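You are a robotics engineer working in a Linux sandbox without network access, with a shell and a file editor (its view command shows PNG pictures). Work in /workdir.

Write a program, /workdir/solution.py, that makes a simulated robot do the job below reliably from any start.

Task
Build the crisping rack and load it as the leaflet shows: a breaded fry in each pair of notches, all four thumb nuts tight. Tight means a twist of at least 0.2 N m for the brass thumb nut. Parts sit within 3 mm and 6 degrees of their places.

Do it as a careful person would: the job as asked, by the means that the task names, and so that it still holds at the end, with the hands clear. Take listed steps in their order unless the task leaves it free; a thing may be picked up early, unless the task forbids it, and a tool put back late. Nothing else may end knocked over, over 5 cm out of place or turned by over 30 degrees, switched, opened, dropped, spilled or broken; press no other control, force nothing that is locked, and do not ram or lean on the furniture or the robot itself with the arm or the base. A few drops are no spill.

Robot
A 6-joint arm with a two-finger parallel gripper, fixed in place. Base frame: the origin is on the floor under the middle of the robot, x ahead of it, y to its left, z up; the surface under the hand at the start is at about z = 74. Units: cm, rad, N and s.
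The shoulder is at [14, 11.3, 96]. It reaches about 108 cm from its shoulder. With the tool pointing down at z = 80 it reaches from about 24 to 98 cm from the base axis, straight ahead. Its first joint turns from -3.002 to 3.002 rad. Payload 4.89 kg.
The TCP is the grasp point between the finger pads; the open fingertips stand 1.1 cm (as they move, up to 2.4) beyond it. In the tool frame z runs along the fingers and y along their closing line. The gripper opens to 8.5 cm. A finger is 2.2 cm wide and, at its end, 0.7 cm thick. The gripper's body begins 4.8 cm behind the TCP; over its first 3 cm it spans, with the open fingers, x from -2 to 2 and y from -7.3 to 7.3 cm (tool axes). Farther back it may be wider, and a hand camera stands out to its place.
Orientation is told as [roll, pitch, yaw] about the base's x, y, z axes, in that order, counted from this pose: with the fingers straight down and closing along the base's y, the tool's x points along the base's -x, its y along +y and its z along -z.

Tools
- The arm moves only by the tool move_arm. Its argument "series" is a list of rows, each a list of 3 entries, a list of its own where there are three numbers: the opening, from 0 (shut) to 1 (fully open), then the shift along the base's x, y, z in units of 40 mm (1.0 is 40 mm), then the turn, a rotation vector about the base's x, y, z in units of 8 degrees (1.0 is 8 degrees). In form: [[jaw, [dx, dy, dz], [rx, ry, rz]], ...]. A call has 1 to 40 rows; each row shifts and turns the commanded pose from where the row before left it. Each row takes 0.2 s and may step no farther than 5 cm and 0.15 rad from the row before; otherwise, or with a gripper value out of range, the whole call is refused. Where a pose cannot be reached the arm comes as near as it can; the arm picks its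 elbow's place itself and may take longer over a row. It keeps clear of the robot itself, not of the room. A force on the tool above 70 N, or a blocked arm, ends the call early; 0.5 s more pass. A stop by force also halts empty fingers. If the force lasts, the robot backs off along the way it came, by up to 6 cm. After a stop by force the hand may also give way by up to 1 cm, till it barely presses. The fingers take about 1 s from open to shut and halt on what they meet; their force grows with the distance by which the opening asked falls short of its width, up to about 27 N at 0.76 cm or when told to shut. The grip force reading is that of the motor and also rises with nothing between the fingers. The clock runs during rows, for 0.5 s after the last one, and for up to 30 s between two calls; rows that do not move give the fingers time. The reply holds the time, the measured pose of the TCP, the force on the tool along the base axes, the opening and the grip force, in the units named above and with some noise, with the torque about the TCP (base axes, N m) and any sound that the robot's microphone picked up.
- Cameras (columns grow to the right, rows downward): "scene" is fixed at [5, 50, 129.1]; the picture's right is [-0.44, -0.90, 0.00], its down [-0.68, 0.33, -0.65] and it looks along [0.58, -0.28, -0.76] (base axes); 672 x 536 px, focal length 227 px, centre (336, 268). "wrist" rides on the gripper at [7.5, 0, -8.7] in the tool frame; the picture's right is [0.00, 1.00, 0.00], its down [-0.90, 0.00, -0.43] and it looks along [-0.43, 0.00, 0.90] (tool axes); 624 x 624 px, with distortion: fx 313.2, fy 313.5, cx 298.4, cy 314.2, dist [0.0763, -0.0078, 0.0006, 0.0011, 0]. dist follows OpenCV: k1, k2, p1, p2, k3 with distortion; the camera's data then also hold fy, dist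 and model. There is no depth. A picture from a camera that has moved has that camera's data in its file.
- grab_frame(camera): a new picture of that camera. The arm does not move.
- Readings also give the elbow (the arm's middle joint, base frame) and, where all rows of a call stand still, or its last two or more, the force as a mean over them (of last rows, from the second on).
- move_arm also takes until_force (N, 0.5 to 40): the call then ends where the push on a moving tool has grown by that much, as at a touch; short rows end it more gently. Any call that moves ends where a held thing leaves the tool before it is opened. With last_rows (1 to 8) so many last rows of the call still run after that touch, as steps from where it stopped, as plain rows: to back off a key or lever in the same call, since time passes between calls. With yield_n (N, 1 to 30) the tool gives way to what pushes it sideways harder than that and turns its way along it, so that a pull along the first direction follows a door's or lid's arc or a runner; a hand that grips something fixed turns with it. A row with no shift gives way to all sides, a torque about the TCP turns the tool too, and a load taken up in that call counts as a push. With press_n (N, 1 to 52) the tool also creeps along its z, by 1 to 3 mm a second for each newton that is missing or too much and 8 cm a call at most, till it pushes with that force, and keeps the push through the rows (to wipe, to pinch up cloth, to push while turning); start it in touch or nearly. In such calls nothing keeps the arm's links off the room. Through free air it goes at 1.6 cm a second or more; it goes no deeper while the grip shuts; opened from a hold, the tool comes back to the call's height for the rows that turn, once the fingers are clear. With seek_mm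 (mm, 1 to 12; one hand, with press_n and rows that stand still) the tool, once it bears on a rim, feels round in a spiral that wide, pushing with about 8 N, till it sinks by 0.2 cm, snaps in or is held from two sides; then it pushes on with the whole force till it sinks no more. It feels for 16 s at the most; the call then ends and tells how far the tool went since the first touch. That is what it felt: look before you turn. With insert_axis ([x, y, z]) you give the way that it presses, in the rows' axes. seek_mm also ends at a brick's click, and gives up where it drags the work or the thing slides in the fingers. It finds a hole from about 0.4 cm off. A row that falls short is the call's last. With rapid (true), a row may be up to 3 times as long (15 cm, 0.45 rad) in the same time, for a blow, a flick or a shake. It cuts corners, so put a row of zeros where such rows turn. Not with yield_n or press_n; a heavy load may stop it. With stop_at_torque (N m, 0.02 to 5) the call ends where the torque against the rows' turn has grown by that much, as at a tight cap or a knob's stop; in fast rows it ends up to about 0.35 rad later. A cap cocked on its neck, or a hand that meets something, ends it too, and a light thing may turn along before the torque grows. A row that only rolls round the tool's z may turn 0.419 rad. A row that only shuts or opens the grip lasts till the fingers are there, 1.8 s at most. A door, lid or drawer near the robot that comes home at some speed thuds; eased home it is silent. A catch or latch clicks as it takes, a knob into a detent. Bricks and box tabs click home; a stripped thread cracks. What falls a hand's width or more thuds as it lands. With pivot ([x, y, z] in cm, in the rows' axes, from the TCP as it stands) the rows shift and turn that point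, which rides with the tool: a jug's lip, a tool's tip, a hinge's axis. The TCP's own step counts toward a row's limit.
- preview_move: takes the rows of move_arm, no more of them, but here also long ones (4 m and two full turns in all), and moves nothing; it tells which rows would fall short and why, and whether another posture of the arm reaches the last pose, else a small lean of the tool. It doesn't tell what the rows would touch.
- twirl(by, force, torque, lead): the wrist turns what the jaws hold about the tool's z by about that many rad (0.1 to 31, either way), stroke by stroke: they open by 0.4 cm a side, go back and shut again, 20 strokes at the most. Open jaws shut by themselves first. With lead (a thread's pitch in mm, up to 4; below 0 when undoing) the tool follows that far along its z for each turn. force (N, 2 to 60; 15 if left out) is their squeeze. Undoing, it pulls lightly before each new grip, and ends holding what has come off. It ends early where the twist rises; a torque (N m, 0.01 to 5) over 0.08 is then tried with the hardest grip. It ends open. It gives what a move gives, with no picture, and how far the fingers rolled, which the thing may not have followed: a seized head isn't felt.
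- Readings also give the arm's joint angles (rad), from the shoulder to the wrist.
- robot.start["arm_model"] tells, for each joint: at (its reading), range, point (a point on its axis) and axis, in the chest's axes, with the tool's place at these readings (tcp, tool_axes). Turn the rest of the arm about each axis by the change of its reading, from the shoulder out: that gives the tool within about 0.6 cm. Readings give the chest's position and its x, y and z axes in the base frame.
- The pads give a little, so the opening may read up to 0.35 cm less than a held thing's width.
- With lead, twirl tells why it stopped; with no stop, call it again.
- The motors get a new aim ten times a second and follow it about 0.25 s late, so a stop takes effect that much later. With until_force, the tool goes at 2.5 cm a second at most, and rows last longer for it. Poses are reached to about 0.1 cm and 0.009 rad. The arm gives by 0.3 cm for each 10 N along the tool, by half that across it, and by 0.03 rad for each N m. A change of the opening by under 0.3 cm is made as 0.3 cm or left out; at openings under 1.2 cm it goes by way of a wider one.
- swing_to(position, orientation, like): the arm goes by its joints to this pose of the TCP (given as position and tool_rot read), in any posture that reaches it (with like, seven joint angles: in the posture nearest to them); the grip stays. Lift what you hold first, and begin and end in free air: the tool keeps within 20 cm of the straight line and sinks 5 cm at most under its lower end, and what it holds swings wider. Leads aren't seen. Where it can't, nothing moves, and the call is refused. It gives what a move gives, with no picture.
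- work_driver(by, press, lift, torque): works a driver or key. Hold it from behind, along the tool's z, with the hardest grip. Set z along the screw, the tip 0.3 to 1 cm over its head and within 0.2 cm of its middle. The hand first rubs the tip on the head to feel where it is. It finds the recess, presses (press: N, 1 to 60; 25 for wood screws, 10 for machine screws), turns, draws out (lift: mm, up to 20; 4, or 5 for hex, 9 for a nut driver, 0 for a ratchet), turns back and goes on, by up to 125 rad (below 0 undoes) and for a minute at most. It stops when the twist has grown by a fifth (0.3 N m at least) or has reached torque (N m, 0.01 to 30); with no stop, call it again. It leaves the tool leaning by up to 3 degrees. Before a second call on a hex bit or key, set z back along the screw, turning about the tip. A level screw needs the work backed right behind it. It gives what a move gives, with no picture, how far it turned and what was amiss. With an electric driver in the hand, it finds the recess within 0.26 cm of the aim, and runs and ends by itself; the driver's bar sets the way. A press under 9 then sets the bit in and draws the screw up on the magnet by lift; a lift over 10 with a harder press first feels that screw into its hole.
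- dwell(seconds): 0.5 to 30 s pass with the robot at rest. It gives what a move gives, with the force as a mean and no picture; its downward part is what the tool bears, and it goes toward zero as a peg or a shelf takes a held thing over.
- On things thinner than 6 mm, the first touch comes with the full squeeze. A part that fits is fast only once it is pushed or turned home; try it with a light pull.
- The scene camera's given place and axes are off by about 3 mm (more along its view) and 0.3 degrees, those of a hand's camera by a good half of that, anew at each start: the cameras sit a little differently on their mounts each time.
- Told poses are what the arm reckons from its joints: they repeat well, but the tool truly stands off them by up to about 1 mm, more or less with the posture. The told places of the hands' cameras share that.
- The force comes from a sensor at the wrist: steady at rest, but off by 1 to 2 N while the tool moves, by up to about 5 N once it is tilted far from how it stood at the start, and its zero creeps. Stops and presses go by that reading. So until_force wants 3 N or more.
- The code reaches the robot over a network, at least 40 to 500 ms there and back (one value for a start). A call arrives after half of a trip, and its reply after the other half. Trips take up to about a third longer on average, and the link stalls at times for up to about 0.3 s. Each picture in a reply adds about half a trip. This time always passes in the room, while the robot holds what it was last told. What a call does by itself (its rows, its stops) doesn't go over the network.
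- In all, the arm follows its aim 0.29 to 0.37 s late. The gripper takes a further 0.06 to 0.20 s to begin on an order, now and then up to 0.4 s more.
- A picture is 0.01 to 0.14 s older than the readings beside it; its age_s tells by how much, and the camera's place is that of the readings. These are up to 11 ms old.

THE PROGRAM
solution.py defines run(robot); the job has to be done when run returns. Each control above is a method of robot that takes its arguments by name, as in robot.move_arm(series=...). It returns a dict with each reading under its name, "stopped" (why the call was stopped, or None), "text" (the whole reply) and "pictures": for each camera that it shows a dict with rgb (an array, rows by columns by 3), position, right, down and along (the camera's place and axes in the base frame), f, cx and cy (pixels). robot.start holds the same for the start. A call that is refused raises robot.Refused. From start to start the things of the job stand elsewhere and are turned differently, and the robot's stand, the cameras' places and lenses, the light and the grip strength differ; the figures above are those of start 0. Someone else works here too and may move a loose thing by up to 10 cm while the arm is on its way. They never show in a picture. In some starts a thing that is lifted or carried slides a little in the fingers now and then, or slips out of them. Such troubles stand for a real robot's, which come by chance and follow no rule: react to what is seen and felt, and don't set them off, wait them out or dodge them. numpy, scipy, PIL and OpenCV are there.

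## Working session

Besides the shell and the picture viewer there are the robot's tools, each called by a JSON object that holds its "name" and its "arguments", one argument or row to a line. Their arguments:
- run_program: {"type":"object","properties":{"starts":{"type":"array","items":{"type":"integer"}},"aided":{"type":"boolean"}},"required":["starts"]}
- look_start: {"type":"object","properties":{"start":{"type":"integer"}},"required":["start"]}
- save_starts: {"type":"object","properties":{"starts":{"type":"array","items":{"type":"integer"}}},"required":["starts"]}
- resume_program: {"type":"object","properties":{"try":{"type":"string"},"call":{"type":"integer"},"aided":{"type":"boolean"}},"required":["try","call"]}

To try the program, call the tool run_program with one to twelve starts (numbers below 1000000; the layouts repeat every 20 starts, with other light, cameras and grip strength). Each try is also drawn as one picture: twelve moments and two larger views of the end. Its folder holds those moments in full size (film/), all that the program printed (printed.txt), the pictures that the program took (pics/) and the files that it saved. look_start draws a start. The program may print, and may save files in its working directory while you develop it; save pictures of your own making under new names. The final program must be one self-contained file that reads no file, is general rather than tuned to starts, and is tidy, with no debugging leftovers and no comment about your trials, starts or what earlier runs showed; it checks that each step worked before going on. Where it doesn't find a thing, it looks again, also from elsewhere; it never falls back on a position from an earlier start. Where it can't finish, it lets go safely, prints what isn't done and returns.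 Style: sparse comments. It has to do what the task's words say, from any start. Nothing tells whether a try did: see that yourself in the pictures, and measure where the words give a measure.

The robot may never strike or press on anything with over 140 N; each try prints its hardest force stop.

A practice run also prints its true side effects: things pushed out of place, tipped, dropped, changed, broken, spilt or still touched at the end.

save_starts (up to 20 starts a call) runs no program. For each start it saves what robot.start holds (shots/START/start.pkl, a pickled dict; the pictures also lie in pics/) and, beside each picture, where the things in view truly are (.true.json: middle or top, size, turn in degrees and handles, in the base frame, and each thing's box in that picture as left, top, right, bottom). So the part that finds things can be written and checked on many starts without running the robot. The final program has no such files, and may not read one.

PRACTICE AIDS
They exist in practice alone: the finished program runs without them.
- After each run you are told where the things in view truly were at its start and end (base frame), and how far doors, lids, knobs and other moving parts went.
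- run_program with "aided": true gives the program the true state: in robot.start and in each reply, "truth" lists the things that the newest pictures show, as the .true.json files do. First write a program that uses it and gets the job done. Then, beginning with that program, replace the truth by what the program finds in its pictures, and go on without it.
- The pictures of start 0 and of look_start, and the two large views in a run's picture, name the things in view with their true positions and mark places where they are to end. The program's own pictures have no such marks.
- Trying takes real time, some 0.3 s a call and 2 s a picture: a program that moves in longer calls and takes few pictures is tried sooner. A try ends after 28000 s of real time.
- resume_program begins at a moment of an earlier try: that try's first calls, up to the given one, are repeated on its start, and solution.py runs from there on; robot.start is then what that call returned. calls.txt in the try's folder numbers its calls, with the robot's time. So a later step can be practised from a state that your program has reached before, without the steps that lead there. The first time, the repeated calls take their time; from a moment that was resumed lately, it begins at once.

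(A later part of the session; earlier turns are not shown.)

View /workdir/dev/m_scene_0.jpg

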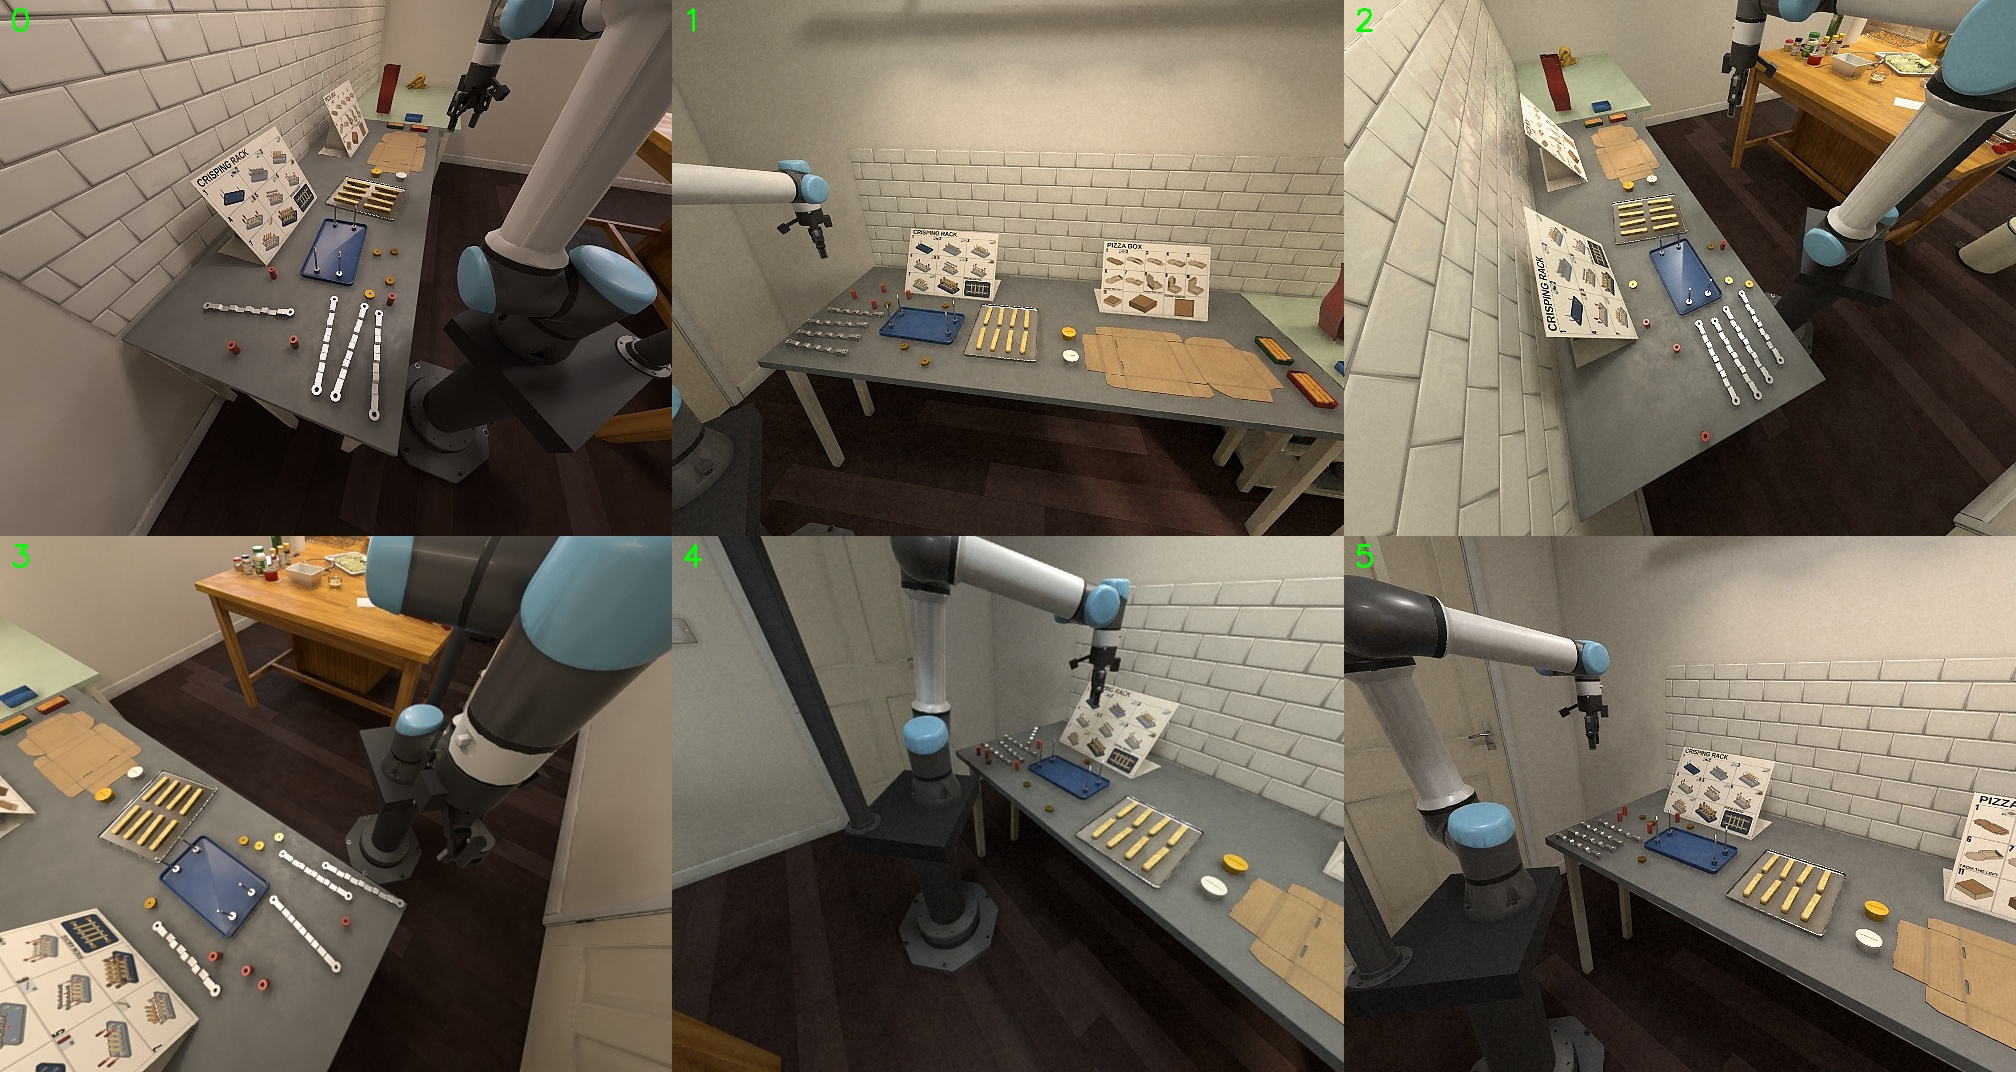

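View /workdir/dev/m_scene_6.jpg

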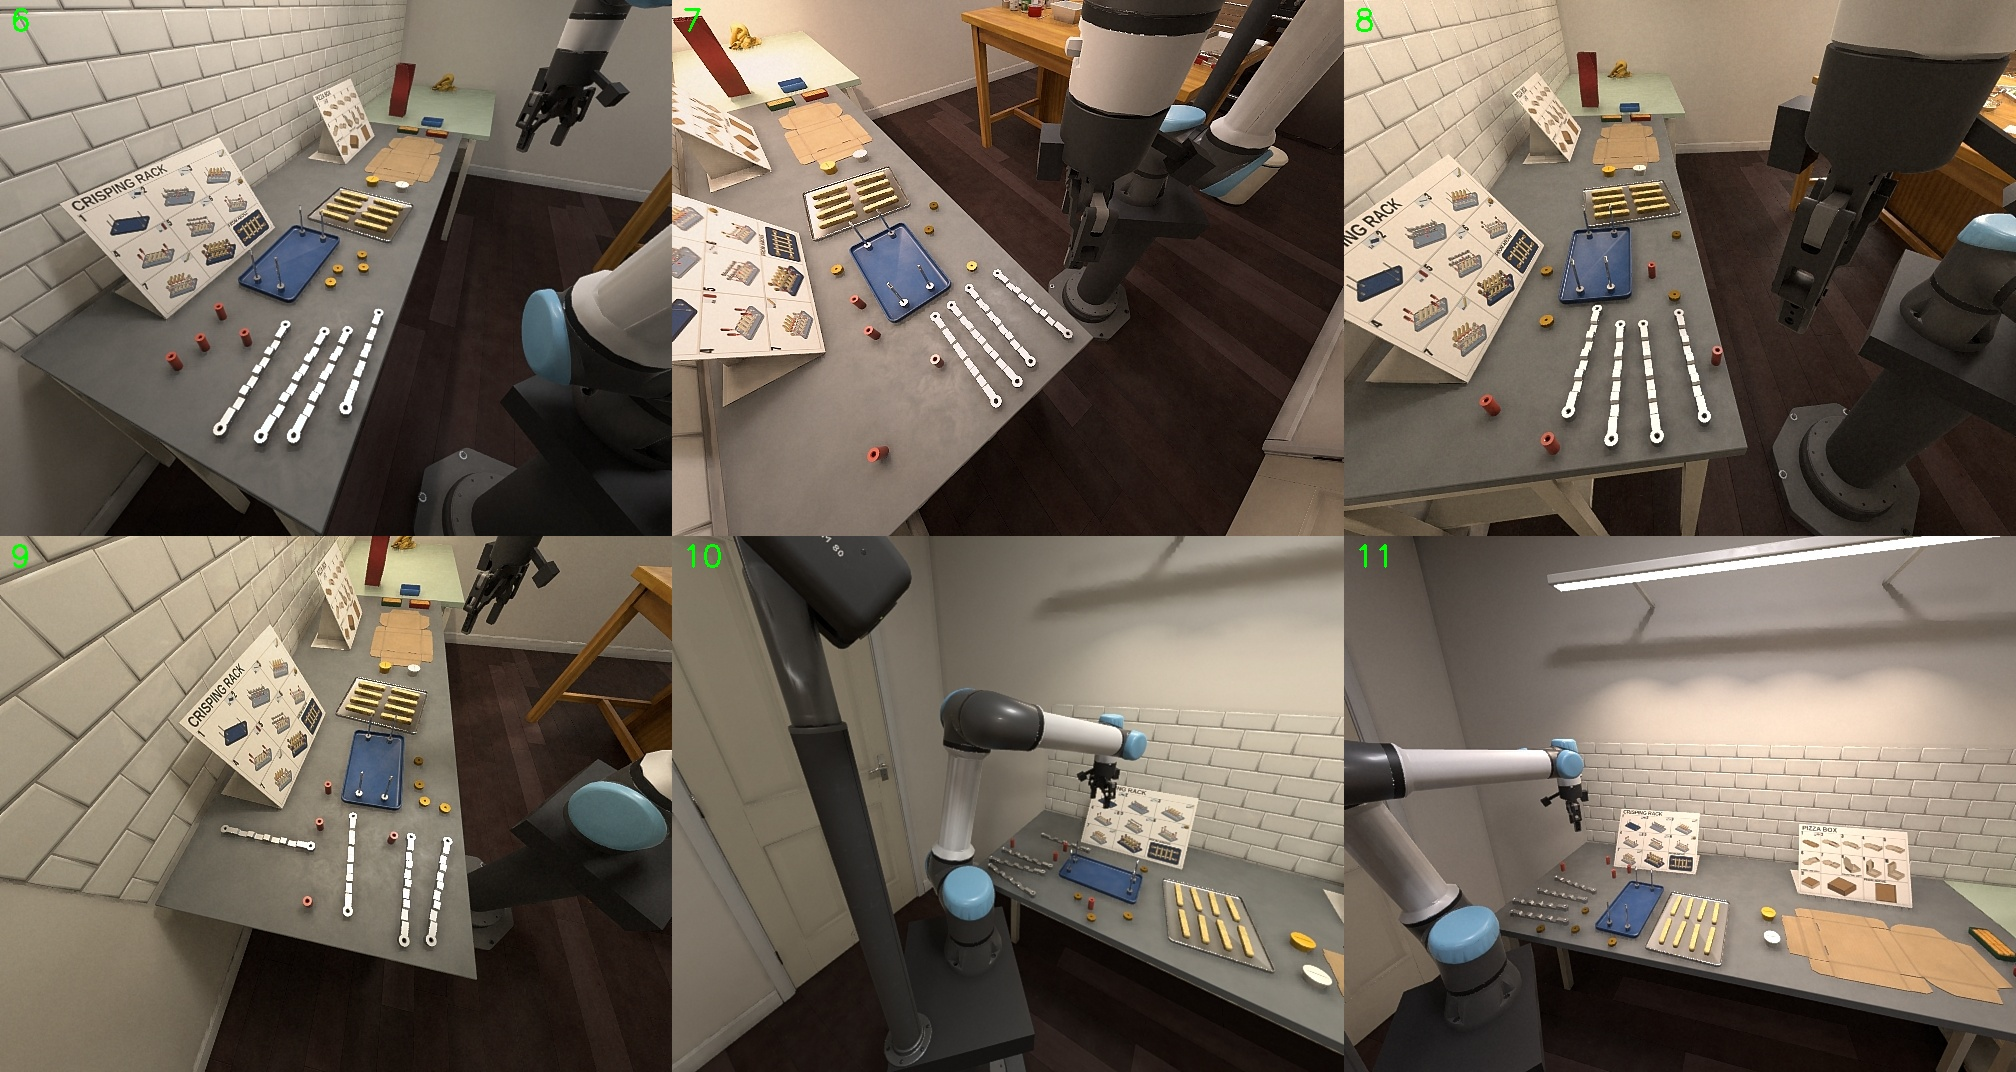

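View /workdir/dev/m_scene_12.jpg

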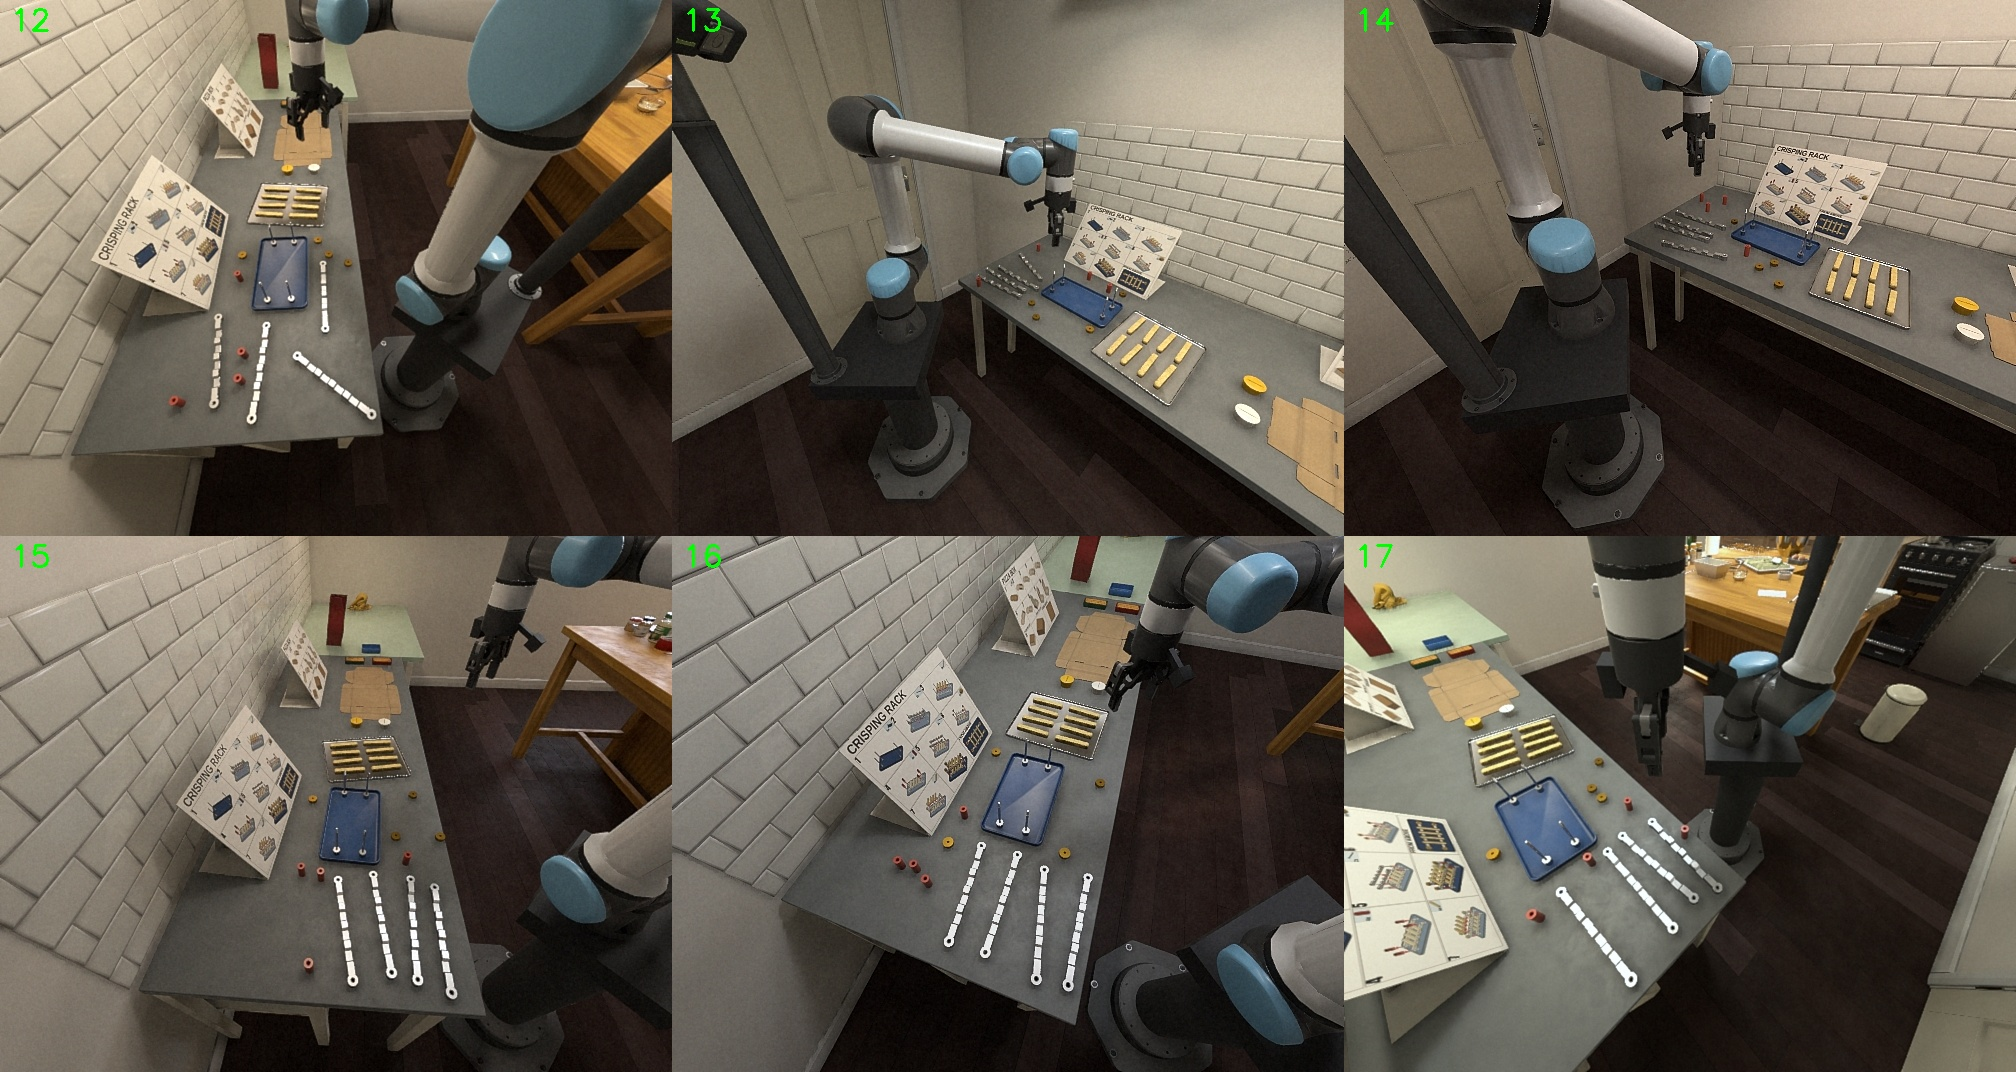

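View /workdir/dev/m_scene_18.jpg

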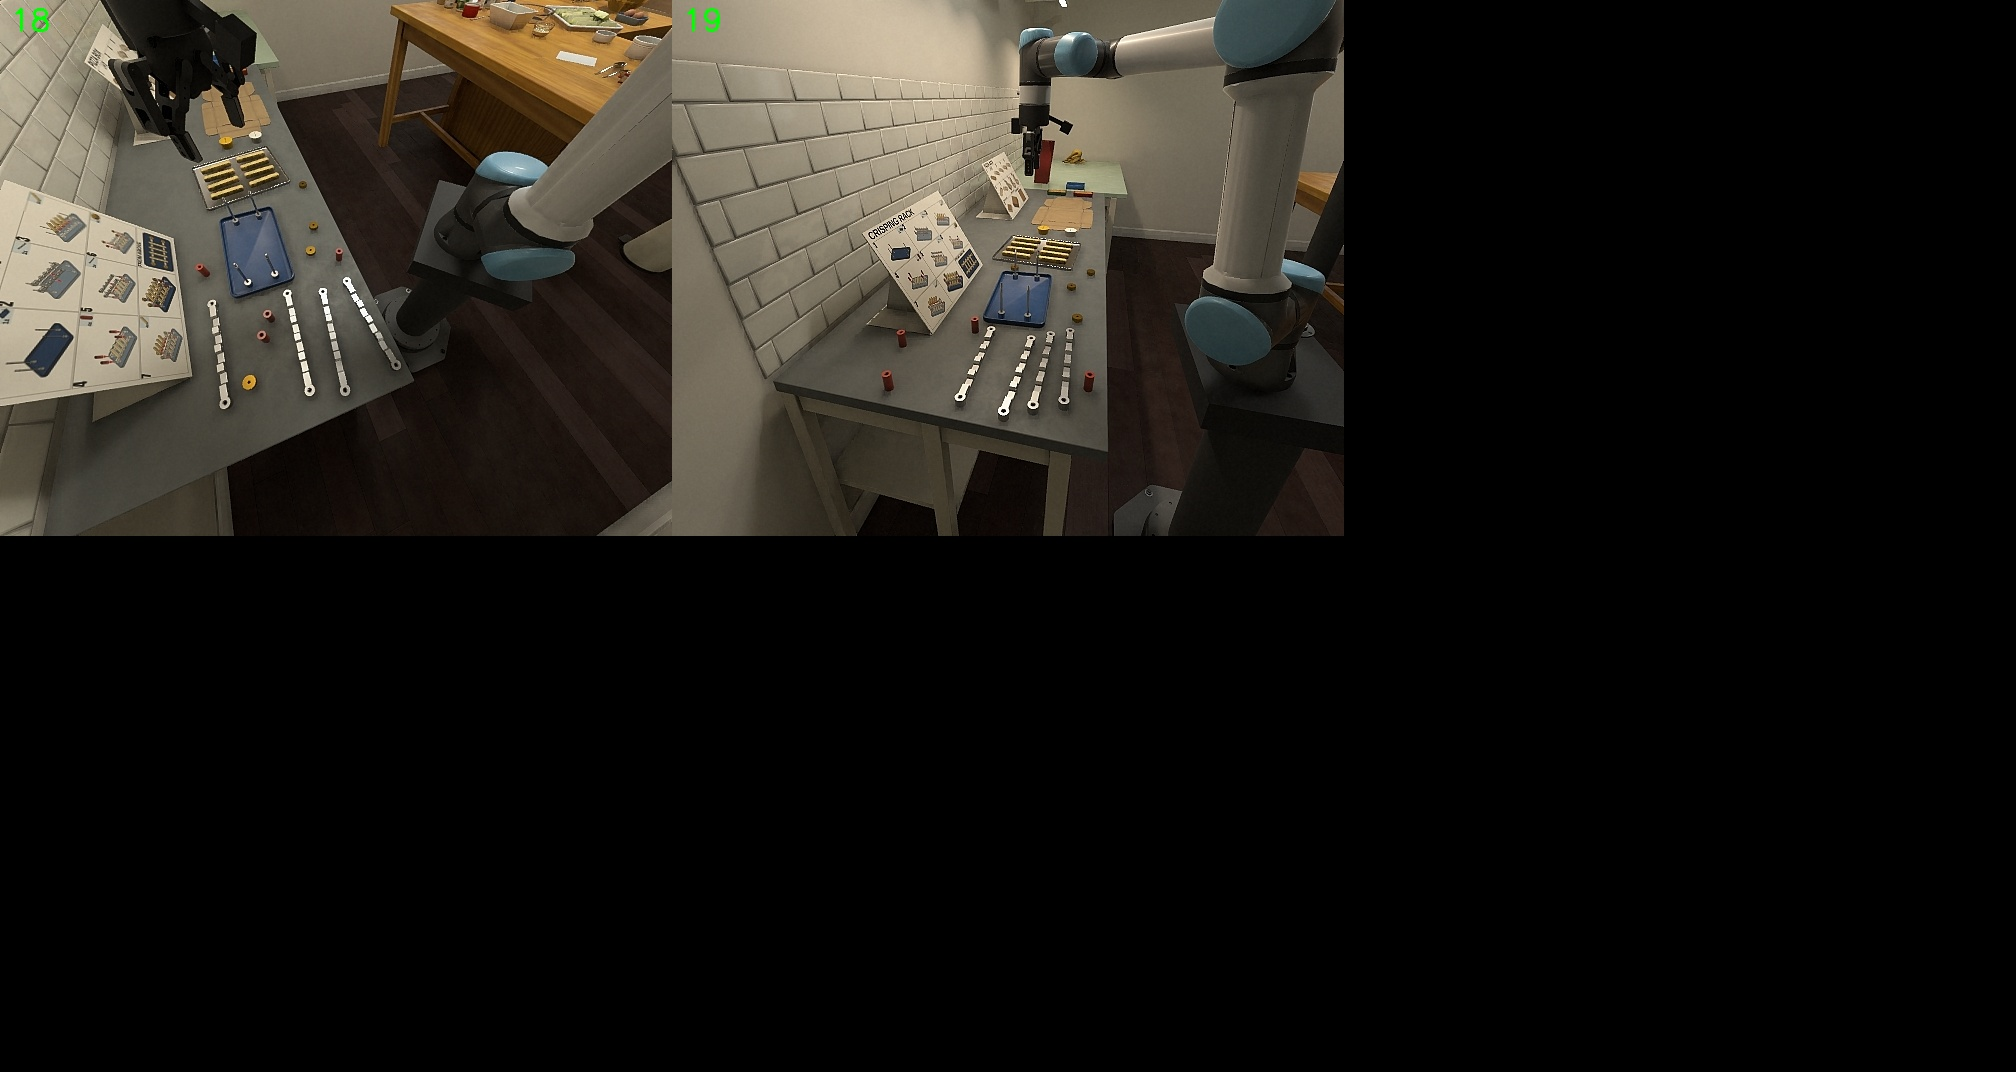

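```bash
cd /workdir; cat > dev/base.py <<'E'
import numpy as np, cv2
from scipy.spatial.transform import Rotation as Rot
R0=np.diag([-1.,1,-1])
class Arm:
    def __init__(s,robot):
        s.r=robot; s.last=robot.start
        s.p=np.array(robot.start['position'],float)
        s.R=Rot.from_euler('xyz',robot.start['tool_rot']).as_matrix()
        s.jaw=1.0
    def rows(s,p,R,jaw,step=4.0,turn=0.14):
        d=np.array(p,float)-s.p; w=Rot.from_matrix(R@s.R.T).as_rotvec()
        n=int(max(1,np.ceil(np.linalg.norm(d)/step),np.ceil(np.linalg.norm(w)/turn)))
        return [[jaw,(d/n/4).tolist(),(w/n/np.radians(8)).tolist()] for _ in range(n)]
    def go(s,p=None,R=None,jaw=None,step=4.0,turn=0.14,**k):
        p=s.p if p is None else np.array(p,float); R=s.R if R is None else R
        jaw=s.jaw if jaw is None else jaw
        rows=s.rows(p,R,jaw,step,turn)
        for i in range(0,len(rows),40):
            s.last=s.r.move_arm(series=rows[i:i+40],**k)
        s.p=p.copy(); s.R=R; s.jaw=jaw
        return s.last
def rz(a): return Rot.from_euler('z',a).as_matrix()
def ry(a): return Rot.from_euler('y',a).as_matrix()
def ray(c,u,v):
    return c['along']+c['right']*(u-c['cx'])/c['f']+c['down']*(v-c['cy'])/c['f']
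def hit(c,u,v,z):
    d=ray(c,u,v); return c['position']+d*(z-c['position'][2])/d[2]
E
python3 -c "
import sys; sys.path.insert(0,'dev')
from base import *
import pickle
s=pickle.load(open('shots/0/start.pkl','rb'))
c=s['pictures']['scene']
print(hit(c,275,266,74),hit(c,315,195,74))
"
cat dev/base.py > solution.py; cat >> solution.py <<'E'
def run(robot):
    a=Arm(robot)
    mid=np.array([69.,41,84])
    yaw=np.radians(47)
    f=np.array([np.cos(yaw),np.sin(yaw),0]); l=np.array([-f[1],f[0],0])
    R=rz(yaw)@ry(-np.radians(25))
    def cam(pos,R):
        return pos-R@R0@np.array([7.5,0,-8.7])
    for off,back,up in [(0,26,24),(8,16,22),(0,16,22),(-8,16,22),(-8,20,16),(0,20,16),(8,20,16)]:
        r=a.go(cam(mid+l*off-f*back+np.array([0,0,up]),R),R)
        print(r['text'], list(r['pictures']), [k for k in r])
        g=robot.grab_frame(camera='wrist')
        print(g['text'], list(g['pictures']), [k for k in g])
    if 'truth' in g: print(g['truth'])
E
```

```text
[56.5864692 46.7406285 74.       ] [89.27362141 19.28236724 74.        ]
```

{"name": "run_program", "arguments": {
  "starts": [0],
  "aided": true
}}

```text
start 0: the program ran to its end; ended at 13 s after 14 calls; force stops 0; side effects: none; picture: runs/003_start0/film.png
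truly, at the start (base frame, cm): drip pan middle [54.5, 25.3, 79.6], turned -40.0 degrees; notched rail middle [17.3, 33.2, 74.9], turned -36.0 degrees; rack spacer middle [28.9, 49.4, 76.0], turned 177.0 degrees; notched rail middle [22.3, 37.1, 74.9], turned -46.0 degrees; rack spacer middle [33.9, 62.7, 76.0], turned 103.0 degrees; notched rail middle [26.5, 41.9, 74.9], turned -35.0 degrees; rack spacer middle [52.3, 48.1, 76.0], turned -71.0 degrees; notched rail middle [43.4, 57.4, 74.9], turned -121.0 degrees; rack spacer middle [28.8, 21.3, 76.0], turned 179.0 degrees; breaded fry middle [67.8, 0.8, 75.3], turned -47.0 degrees; breaded fry middle [71.2, -3.2, 75.3], turned -51.0 degrees; breaded fry middle [74.5, -7.1, 75.3], turned -48.0 degrees; breaded fry middle [77.9, -11.1, 75.3], turned -52.0 degrees; breaded fry middle [78.0, 9.5, 75.3], turned -50.0 degrees; breaded fry middle [81.3, 5.5, 75.3], turned -46.0 degrees; breaded fry middle [84.7, 1.6, 75.3], turned -51.0 degrees
truly, at the end (base frame, cm): drip pan middle [54.5, 25.3, 79.6], turned -40.0 degrees; notched rail middle [17.3, 33.2, 74.9], turned -36.0 degrees; rack spacer middle [28.9, 49.4, 76.0], turned 177.0 degrees; notched rail middle [22.3, 37.1, 74.9], turned -46.0 degrees; rack spacer middle [33.9, 62.7, 76.0], turned 103.0 degrees; notched rail middle [26.5, 41.9, 74.9], turned -35.0 degrees; rack spacer middle [52.3, 48.1, 76.0], turned -71.0 degrees; notched rail middle [43.4, 57.4, 74.9], turned -121.0 degrees; rack spacer middle [28.8, 21.3, 76.0], turned 179.0 degrees; breaded fry middle [67.8, 0.8, 75.3], turned -47.0 degrees; breaded fry middle [71.2, -3.2, 75.3], turned -51.0 degrees; breaded fry middle [74.5, -7.1, 75.3], turned -48.0 degrees; breaded fry middle [77.9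, -11.1, 75.3], turned -52.0 degrees; breaded fry middle [78.0, 9.5, 75.3], turned -50.0 degrees; breaded fry middle [81.3, 5.5, 75.3], turned -46.0 degrees; breaded fry middle [84.7, 1.6, 75.3], turned -51.0 degrees
chest axes: [[1.0, 0.0, 0.0], [0.0, 1.0, 0.0], [0.0, 0.0, 1.0]] [] ['stopped', 'text', 'time', 'position', 'tool_rot', 'ft_force', 'torque', 'finger_gap', 'grip_force', 'joint angles', 'elbow', "joints allow a turn about the tool's z of", 'chest position', 'chest axes', 'truth', 'pictures']
taken ['wrist'] ['stopped', 'text', 'taken', 'truth', 'pictures']
[{'name': 'drip pan', 'centre': [54.5, 25.3, 79.6], 'size': [29.0, 17.0, 11.3], 'yaw': -40.0, 'tilt': 0, 'foot_top_z': [74.0, 85.3]}, {'name': 'notched rail', 'centre': [17.3, 33.2, 74.9], 'size': [25.1, 2.1, 1.8], 'yaw': -36.0, 'tilt': 0, 'foot_top_z': [74.0, 75.8]}, {'name': 'rack spacer', 'centre': [28.9, 49.4, 76.0], 'size': [1.9, 1.9, 4.0], 'yaw': 177.0, 'tilt': 0, 'foot_top_z': [74.0, 78.0]}, {'name': 'notched rail', 'centre': [22.3, 37.1, 74.9], 'size': [25.1, 2.1, 1.8], 'yaw': -46.0, 'tilt': 0, 'foot_top_z': [74.0, 75.8]}, {'name': 'rack spacer', 'centre': [33.9, 62.7, 76.0], 'size': [1.9, 1.9, 4.0], 'yaw': 103.0, 'tilt': 0, 'foot_top_z': [74.0, 78.0]}, {'name': 'notched rail', 'centre': [26.5, 41.9, 74.9], 'size': [25.1, 2.1, 1.8], 'yaw': -35.0, 'tilt': 0, 'foot_top_z': [74.0, 75.8]}, {'name': 'rack spacer', 'centre': [52.3, 48.1, 76.0], 'size': [1.9, 1.9, 4.0], 'yaw': -71.0, 'tilt': 0, 'foot_top_z': [74.0, 78.0]}, {'name': 'notched rail', 'centre': [43.4, 57.4, 74.9], 'size': [25.1, 2.1, 1.8], 'yaw': -121.0, 'tilt': 0, 'foot_top_z': [74.0, 75.8]}, {'name': 'rack spacer', 'centre': [28.8, 21.3, 76.0], 'size': [1.9, 1.9, 4.0], 'yaw': 179.0, 'tilt': 0, 'foot_top_z': [74.0, 78.0]}, {'name': 'breaded fry',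 'centre': [67.8, 0.8, 75.3], 'size': [1.8, 11.0, 1.8], 'yaw': -47.0, 'tilt': 0, 'foot_top_z': [74.4, 76.2]}, {'name': 'breaded fry', 'centre': [71.2, -3.2, 75.3], 'size': [1.8, 11.0, 1.8], 'yaw': -51.0, 'tilt': 0, 'foot_top_z': [74.4, 76.2]}, {'name': 'breaded fry', 'centre': [74.5, -7.1, 75.3], 'size': [1.8, 11.0, 1.8], 'yaw': -48.0, 'tilt': 0, 'foot_top_z': [74.4, 76.2]}, {'name': 'breaded fry', 'centre': [77.9, -11.1, 75.3], 'size': [1.8, 11.0, 1.8], 'yaw': -52.0, 'tilt': 0, 'foot_top_z': [74.4, 76.2]}, {'name': 'breaded fry', 'centre': [78.0, 9.5, 75.3], 'size': [1.8, 11.0, 1.8], 'yaw': -50.0, 'tilt': 0, 'foot_top_z': [74.4, 76.2]}, {'name': 'breaded fry', 'centre': [81.3, 5.5, 75.3], 'size': [1.8, 11.0, 1.8], 'yaw': -46.0, 'tilt': 0, 'foot_top_z': [74.4, 76.2]}, {'name': 'breaded fry', 'centre': [84.7, 1.6, 75.3], 'size': [1.8, 11.0, 1.8], 'yaw': -51.0, 'tilt': 0, 'foot_top_z': [74.4, 76.2]}]
```

```bash
cd /workdir; ls runs/003_start0 runs/003_start0/*/; cat runs/003_start0/calls.txt | head; head -30 runs/003_start0/printed.txt
```

```text
runs/003_start0:
calls.txt
film
film.png
pics
printed.txt
solution.py

runs/003_start0/film/:
00_0s.png
01_0s.png
02_5s.png
03_5s.png
04_5s.png
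05_5s.png
06_11s.png
07_11s.png
08_11s.png
09_11s.png
10_13s.png
11_13s.png

runs/003_start0/pics/:
000_scene.json
000_scene.png
000_wrist.json
000_wrist.png
002_wrist.json
002_wrist.png
005_wrist.json
005_wrist.png
007_wrist.json
007_wrist.png
009_wrist.json
009_wrist.png
011_wrist.json
011_wrist.png
014_wrist.json
014_wrist.png
016_wrist.json
016_wrist.png
1 3.5 s move_arm
2 3.6 s grab_frame
3 5.4 s move_arm
4 5.5 s grab_frame
5 6.7 s move_arm
6 6.9 s grab_frame
7 8.1 s move_arm
8 8.3 s grab_frame
9 9.5 s move_arm
10 9.7 s grab_frame
time: 3.5
position: [58.37, 29.71, 103.32]
tool_rot: [-0.004, -0.436, 0.822]
ft_force: [0.2, -0.6, 1.5]
torque: [0.0, 0.1, 0.0]
finger_gap: 8.51
grip_force: 0.1
joint angles: [0.188, 0.091, 0.0, 1.916, 2.368, 1.319, -0.588]
elbow: [9.71, 1.42, 138.3]
joints allow a turn about the tool's z of: [3.491, -2.443]
chest position: [-0.0, 0.01, 95.99]
chest axes: [[1.0, 0.0001, 0.0], [-0.0001, 1.0, 0.0], [0.0, 0.0, 1.0]] [] ['stopped', 'text', 'time', 'position', 'tool_rot', 'ft_force', 'torque', 'finger_gap', 'grip_force', 'joint angles', 'elbow', "joints allow a turn about the tool's z of", 'chest position', 'chest axes', 'truth', 'pictures']
taken ['wrist'] ['stopped', 'text', 'taken', 'truth', 'pictures']
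time: 5.4
position: [59.38, 42.52, 101.38]
tool_rot: [-0.002, -0.436, 0.822]
ft_force: [-0.1, -0.6, 1.4]
torque: [0.01, 0.07, 0.01]
finger_gap: 8.51
grip_force: 0.0
joint angles: [0.415, 0.291, 0.0, 1.737, 2.435, 1.405, -0.372]
elbow: [16.9, 5.59, 136.7]
joints allow a turn about the tool's z of: [3.316, -2.618]
chest position: [-0.0, 0.01, 95.99]
chest axes: [[1.0, 0.0001, 0.0], [-0.0001, 1.0, 0.0], [0.0, 0.0, 1.0]] [] ['stopped', 'text', 'time', 'position', 'tool_rot', 'ft_force', 'torque', 'finger_gap', 'grip_force', 'joint angles', 'elbow', "joints allow a turn about the tool's z of", 'chest position', 'chest axes', 'truth', 'pictures']
taken ['wrist'] ['stopped', 'text', 'taken', 'truth', 'pictures']
time: 6.7
position: [65.27, 36.94, 101.32]
tool_rot: [0.0, -0.436, 0.822]
ft_force: [0.2, -0.2, 1.7]
```

View /workdir/runs/003_start0/film.png

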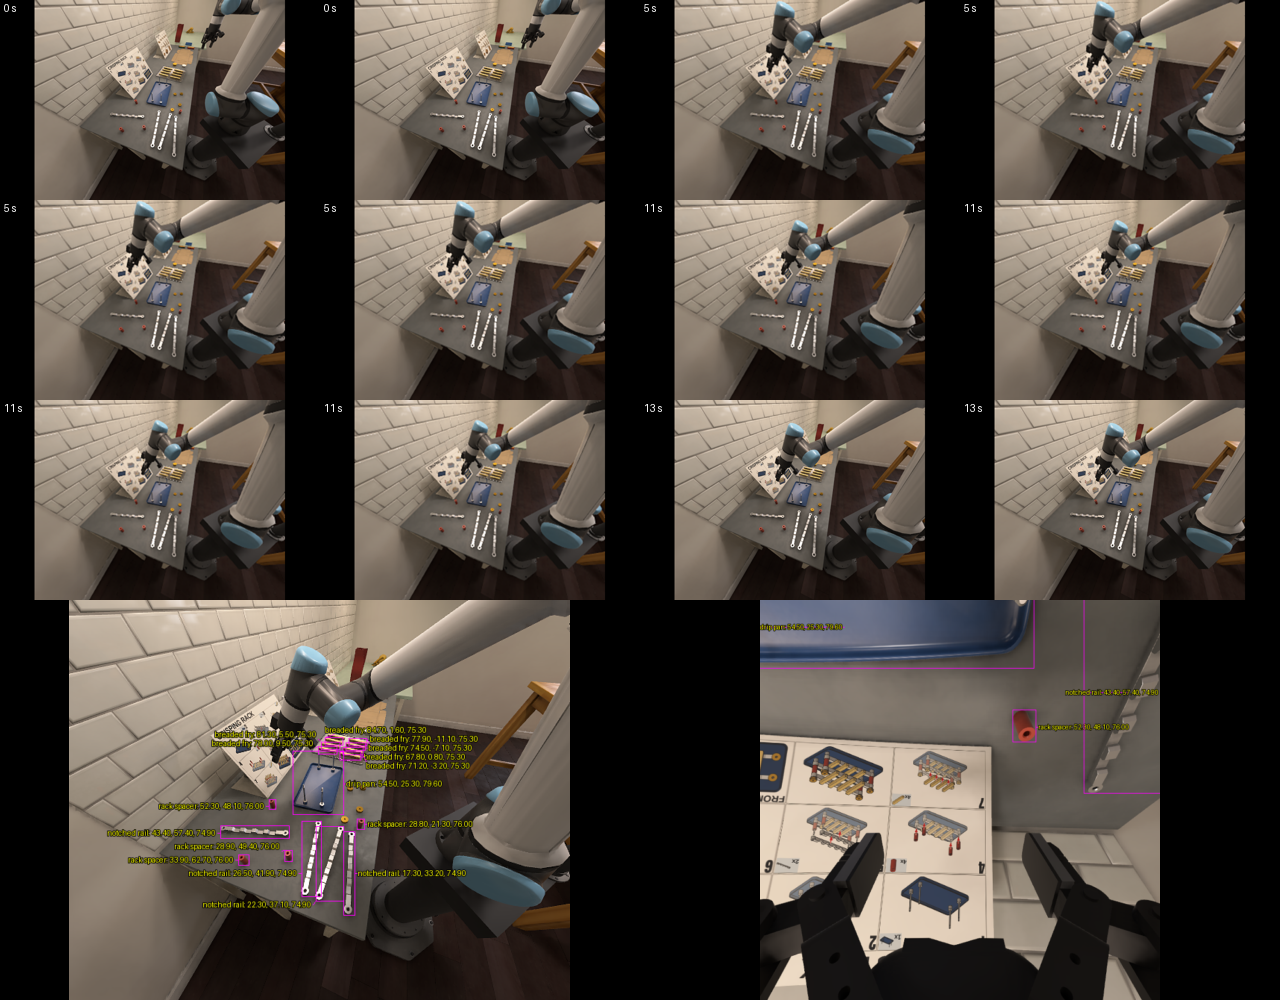

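```bash
cd /workdir; python3 -c "
import cv2,numpy as np
ims=[cv2.rotate(cv2.imread(f'runs/003_start0/pics/{n:03d}_wrist.png'),cv2.ROTATE_180) for n in (2,5,7,9,11,14)]
cv2.imwrite('dev/a.png',np.vstack([np.hstack(ims[:3]),np.hstack(ims[3:])]))
"
```

```text
(no output)
```

View /workdir/dev/a.png

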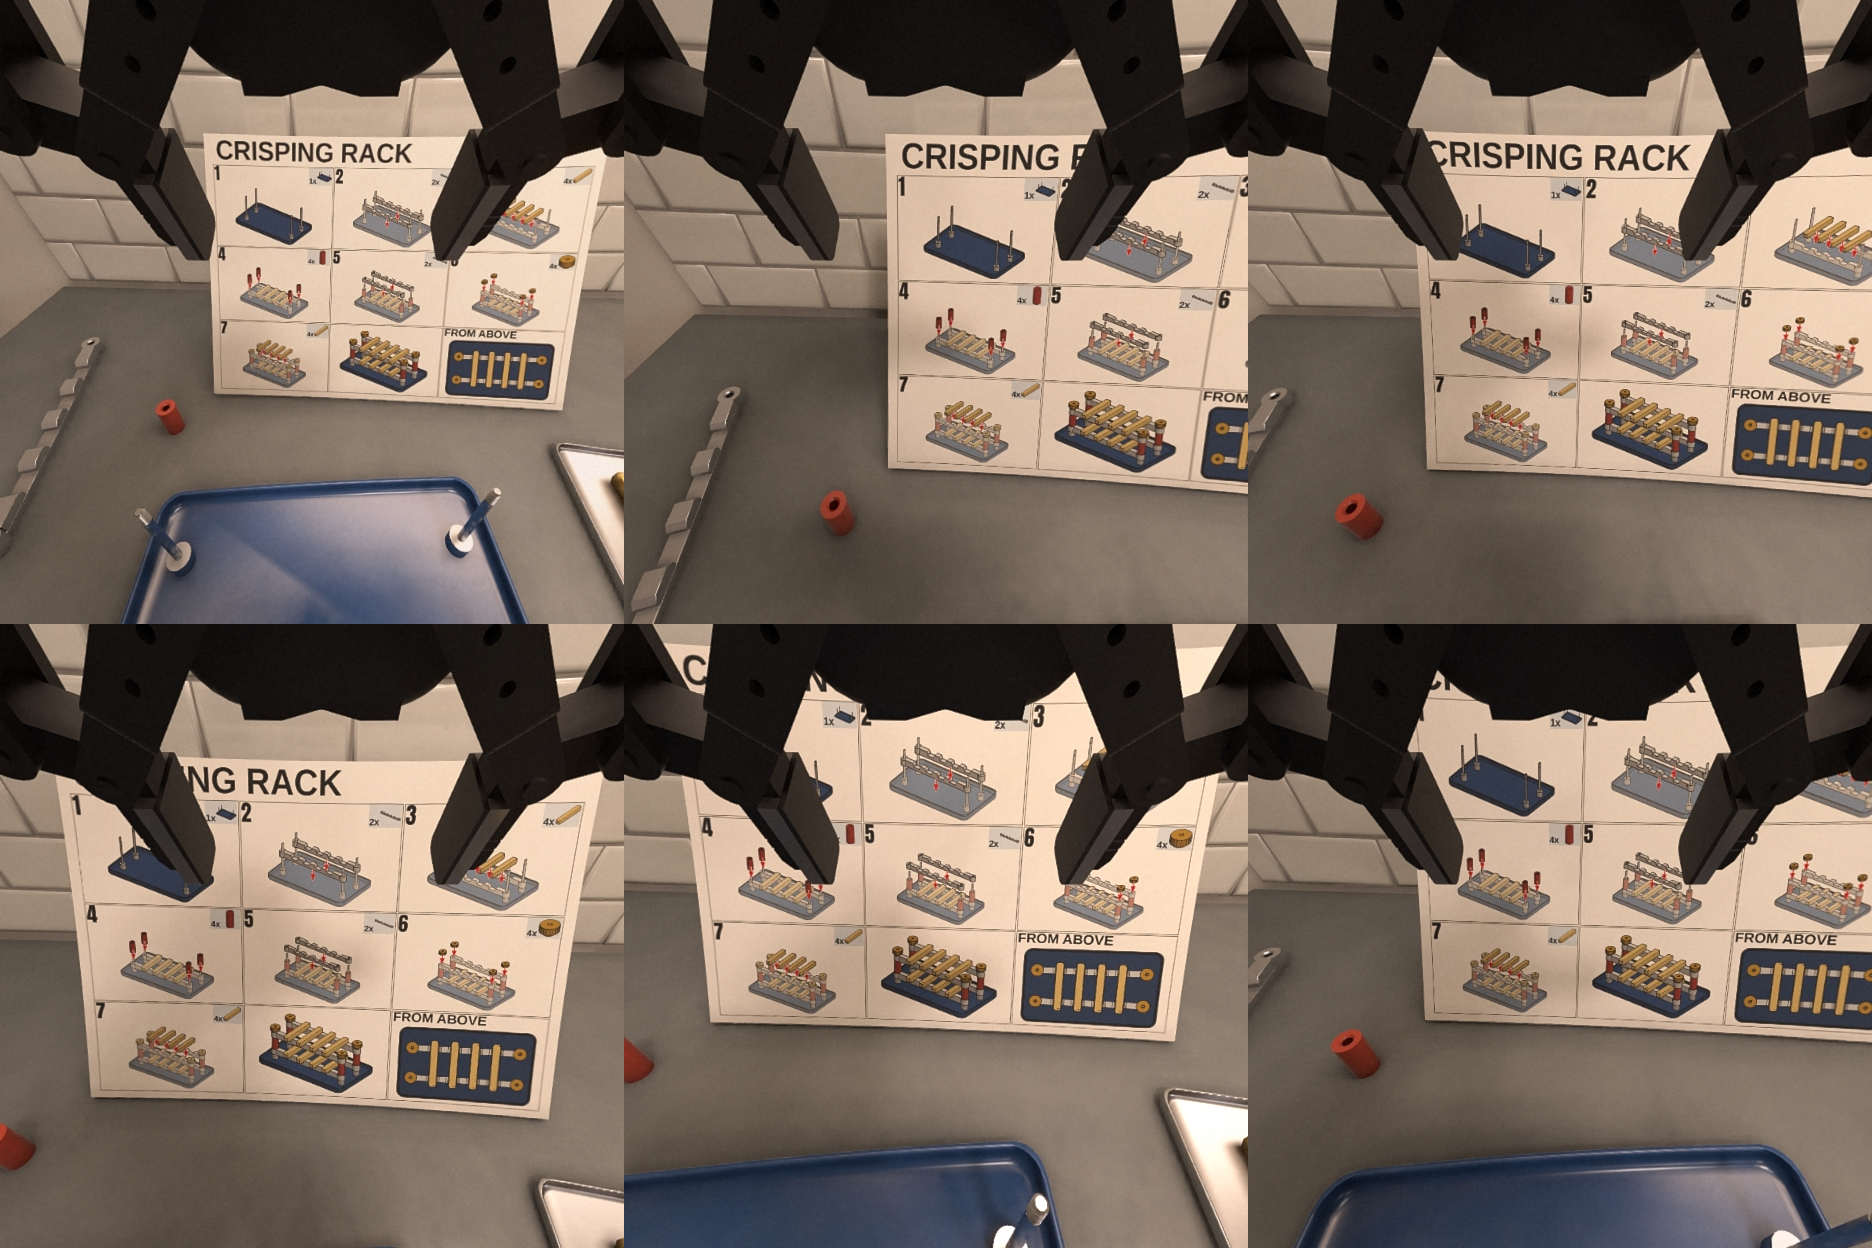

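```bash
cd /workdir; cat dev/base.py > solution.py; cat >> solution.py <<'E'
def run(robot):
    a=Arm(robot)
    def cam(pos,R):
        return pos-R@R0@np.array([7.5,0,-8.7])
    def shot(n):
        g=robot.grab_frame(camera='wrist')
        print(n,a.last['position'],a.last['tool_rot'],a.last['stopped'])
    mid=np.array([69.,41,84])
    yaw=np.radians(50)
    f=np.array([np.cos(yaw),np.sin(yaw),0]); l=np.array([-f[1],f[0],0])
    R=rz(yaw)@ry(-np.radians(35))
    a.go(cam(mid-f*22+np.array([0,0,22]),R),R)
    for off,back,up in [(0,10,12),(-10,10,12),(-8,5,20),(2,5,20)]:
        a.go(cam(mid+l*off-f*back+np.array([0,0,up]),R),R); shot('leaf')
    a.go(a.p-f*10+[0,0,6])
    # pan from above
    R=rz(yaw)
    pan=np.array([54.5,25.3,0])
    for z in (110,100,92):
        a.go(pan+[0,0,z],R); shot('pan')
    a.go(pan+l*11.5+[0,0,89],R); shot('posts')
    a.go(pan+l*11.5+f*3+[0,0,89],R); shot('posts')
    a.go(a.p+[0,0,8])
    rail=np.array([26.5,41.9,0])
    R=rz(np.radians(55))
    a.go(rail+[0,0,95],R); shot('rail')
    a.go(rail+[0,0,82],R); shot('rail')
    a.go(rail+[0,0,79]+l*8,R); shot('rail')
    a.go(rail+[0,0,79]-l*8,R); shot('rail')
    a.go(rail+[0,0,90],R)
    R=rz(np.radians(55))@ry(-np.radians(35))
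    a.go(np.array([17.3,33.2,84]),R); shot('railside')
    R=rz(np.radians(50))
    a.go(np.array([30,30,95]),R); 
    a.go(np.array([42,12,90]),R); shot('nuts')
    a.go(np.array([42,12,80]),R); shot('nuts')
    a.go(np.array([42,12,97]),R)
    a.go(np.array([78,-1,97]),R); shot('fries')
    a.go(np.array([73,-5,82]),R); shot('fries')
    a.go(np.array([73,-5,97]),R)
E
```

```text
(no output)
```

{"name": "run_program", "arguments": {
  "starts": [0]
}}

```text
start 0: the program ran to its end; ended at 45 s after 43 calls; force stops 0; side effects: none; picture: runs/004_start0/film.png
truly, at the start (base frame, cm): drip pan middle [54.5, 25.3, 79.6], turned -40.0 degrees; notched rail middle [17.3, 33.2, 74.9], turned -36.0 degrees; rack spacer middle [28.9, 49.4, 76.0], turned 177.0 degrees; notched rail middle [22.3, 37.1, 74.9], turned -46.0 degrees; rack spacer middle [33.9, 62.7, 76.0], turned 103.0 degrees; notched rail middle [26.5, 41.9, 74.9], turned -35.0 degrees; rack spacer middle [52.3, 48.1, 76.0], turned -71.0 degrees; notched rail middle [43.4, 57.4, 74.9], turned -121.0 degrees; rack spacer middle [28.8, 21.3, 76.0], turned 179.0 degrees; breaded fry middle [67.8, 0.8, 75.3], turned -47.0 degrees; breaded fry middle [71.2, -3.2, 75.3], turned -51.0 degrees; breaded fry middle [74.5, -7.1, 75.3], turned -48.0 degrees; breaded fry middle [77.9, -11.1, 75.3], turned -52.0 degrees; breaded fry middle [78.0, 9.5, 75.3], turned -50.0 degrees; breaded fry middle [81.3, 5.5, 75.3], turned -46.0 degrees; breaded fry middle [84.7, 1.6, 75.3], turned -51.0 degrees
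truly, at the end (base frame, cm): drip pan middle [54.5, 25.3, 79.6], turned -40.0 degrees; notched rail middle [17.3, 33.2, 74.9], turned -36.0 degrees; rack spacer middle [28.9, 49.4, 76.0], turned 177.0 degrees; notched rail middle [22.3, 37.1, 74.9], turned -46.0 degrees; rack spacer middle [33.9, 62.7, 76.0], turned 103.0 degrees; notched rail middle [26.5, 41.9, 74.9], turned -35.0 degrees; rack spacer middle [52.3, 48.1, 76.0], turned -71.0 degrees; notched rail middle [43.4, 57.4, 74.9], turned -121.0 degrees; rack spacer middle [28.8, 21.3, 76.0], turned 179.0 degrees; breaded fry middle [67.8, 0.8, 75.3], turned -47.0 degrees; breaded fry middle [71.2, -3.2, 75.3], turned -51.0 degrees; breaded fry middle [74.5, -7.1, 75.3], turned -48.0 degrees; breaded fry middle [77.9, -11.1, 75.3], turned -52.0 degrees; breaded fry middle [78.0, 9.5, 75.3], turned -50.0 degrees; breaded fry middle [81.3, 5.5, 75.3], turned -46.0 degrees; breaded fry middle [84.7, 1.6, 75.3], turned -51.0 degrees
leaf [69.77, 41.92, 93.15] [-0.004, -0.608, 0.876] None
leaf [77.49, 35.42, 93.17] [-0.002, -0.611, 0.876] None
leaf [79.09, 40.63, 101.17] [-0.005, -0.609, 0.876] None
leaf [71.42, 47.0, 101.15] [-0.007, -0.61, 0.876] None
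pan [54.62, 25.32, 109.9] [0.0, -0.002, 0.876] None
pan [54.56, 25.39, 99.94] [0.0, 0.002, 0.875] None
pan [54.47, 25.37, 91.91] [0.0, 0.002, 0.876] None
posts [45.72, 32.79, 88.95] [-0.004, 0.002, 0.875] None
posts [47.64, 35.06, 88.96] [0.0, 0.004, 0.876] None
rail [26.51, 41.99, 94.96] [-0.007, 0.0, 0.96] None
rail [26.51, 41.95, 81.95] [-0.003, 0.003, 0.96] None
rail [20.44, 47.08, 78.9] [-0.007, 0.002, 0.958] None
rail [32.67, 36.78, 78.97] [0.003, -0.002, 0.96] None
railside [19.16, 35.02, 85.18] [0.002, -0.49, 0.958] None
nuts [43.88, 13.74, 91.17] [0.002, 0.117, 0.869] None
nuts [43.85, 13.85, 81.21] [-0.002, 0.119, 0.869] None
fries [79.86, 0.79, 98.22] [0.0, 0.119, 0.869] None
fries [74.87, -3.23, 83.18] [-0.004, 0.117, 0.869] None
```

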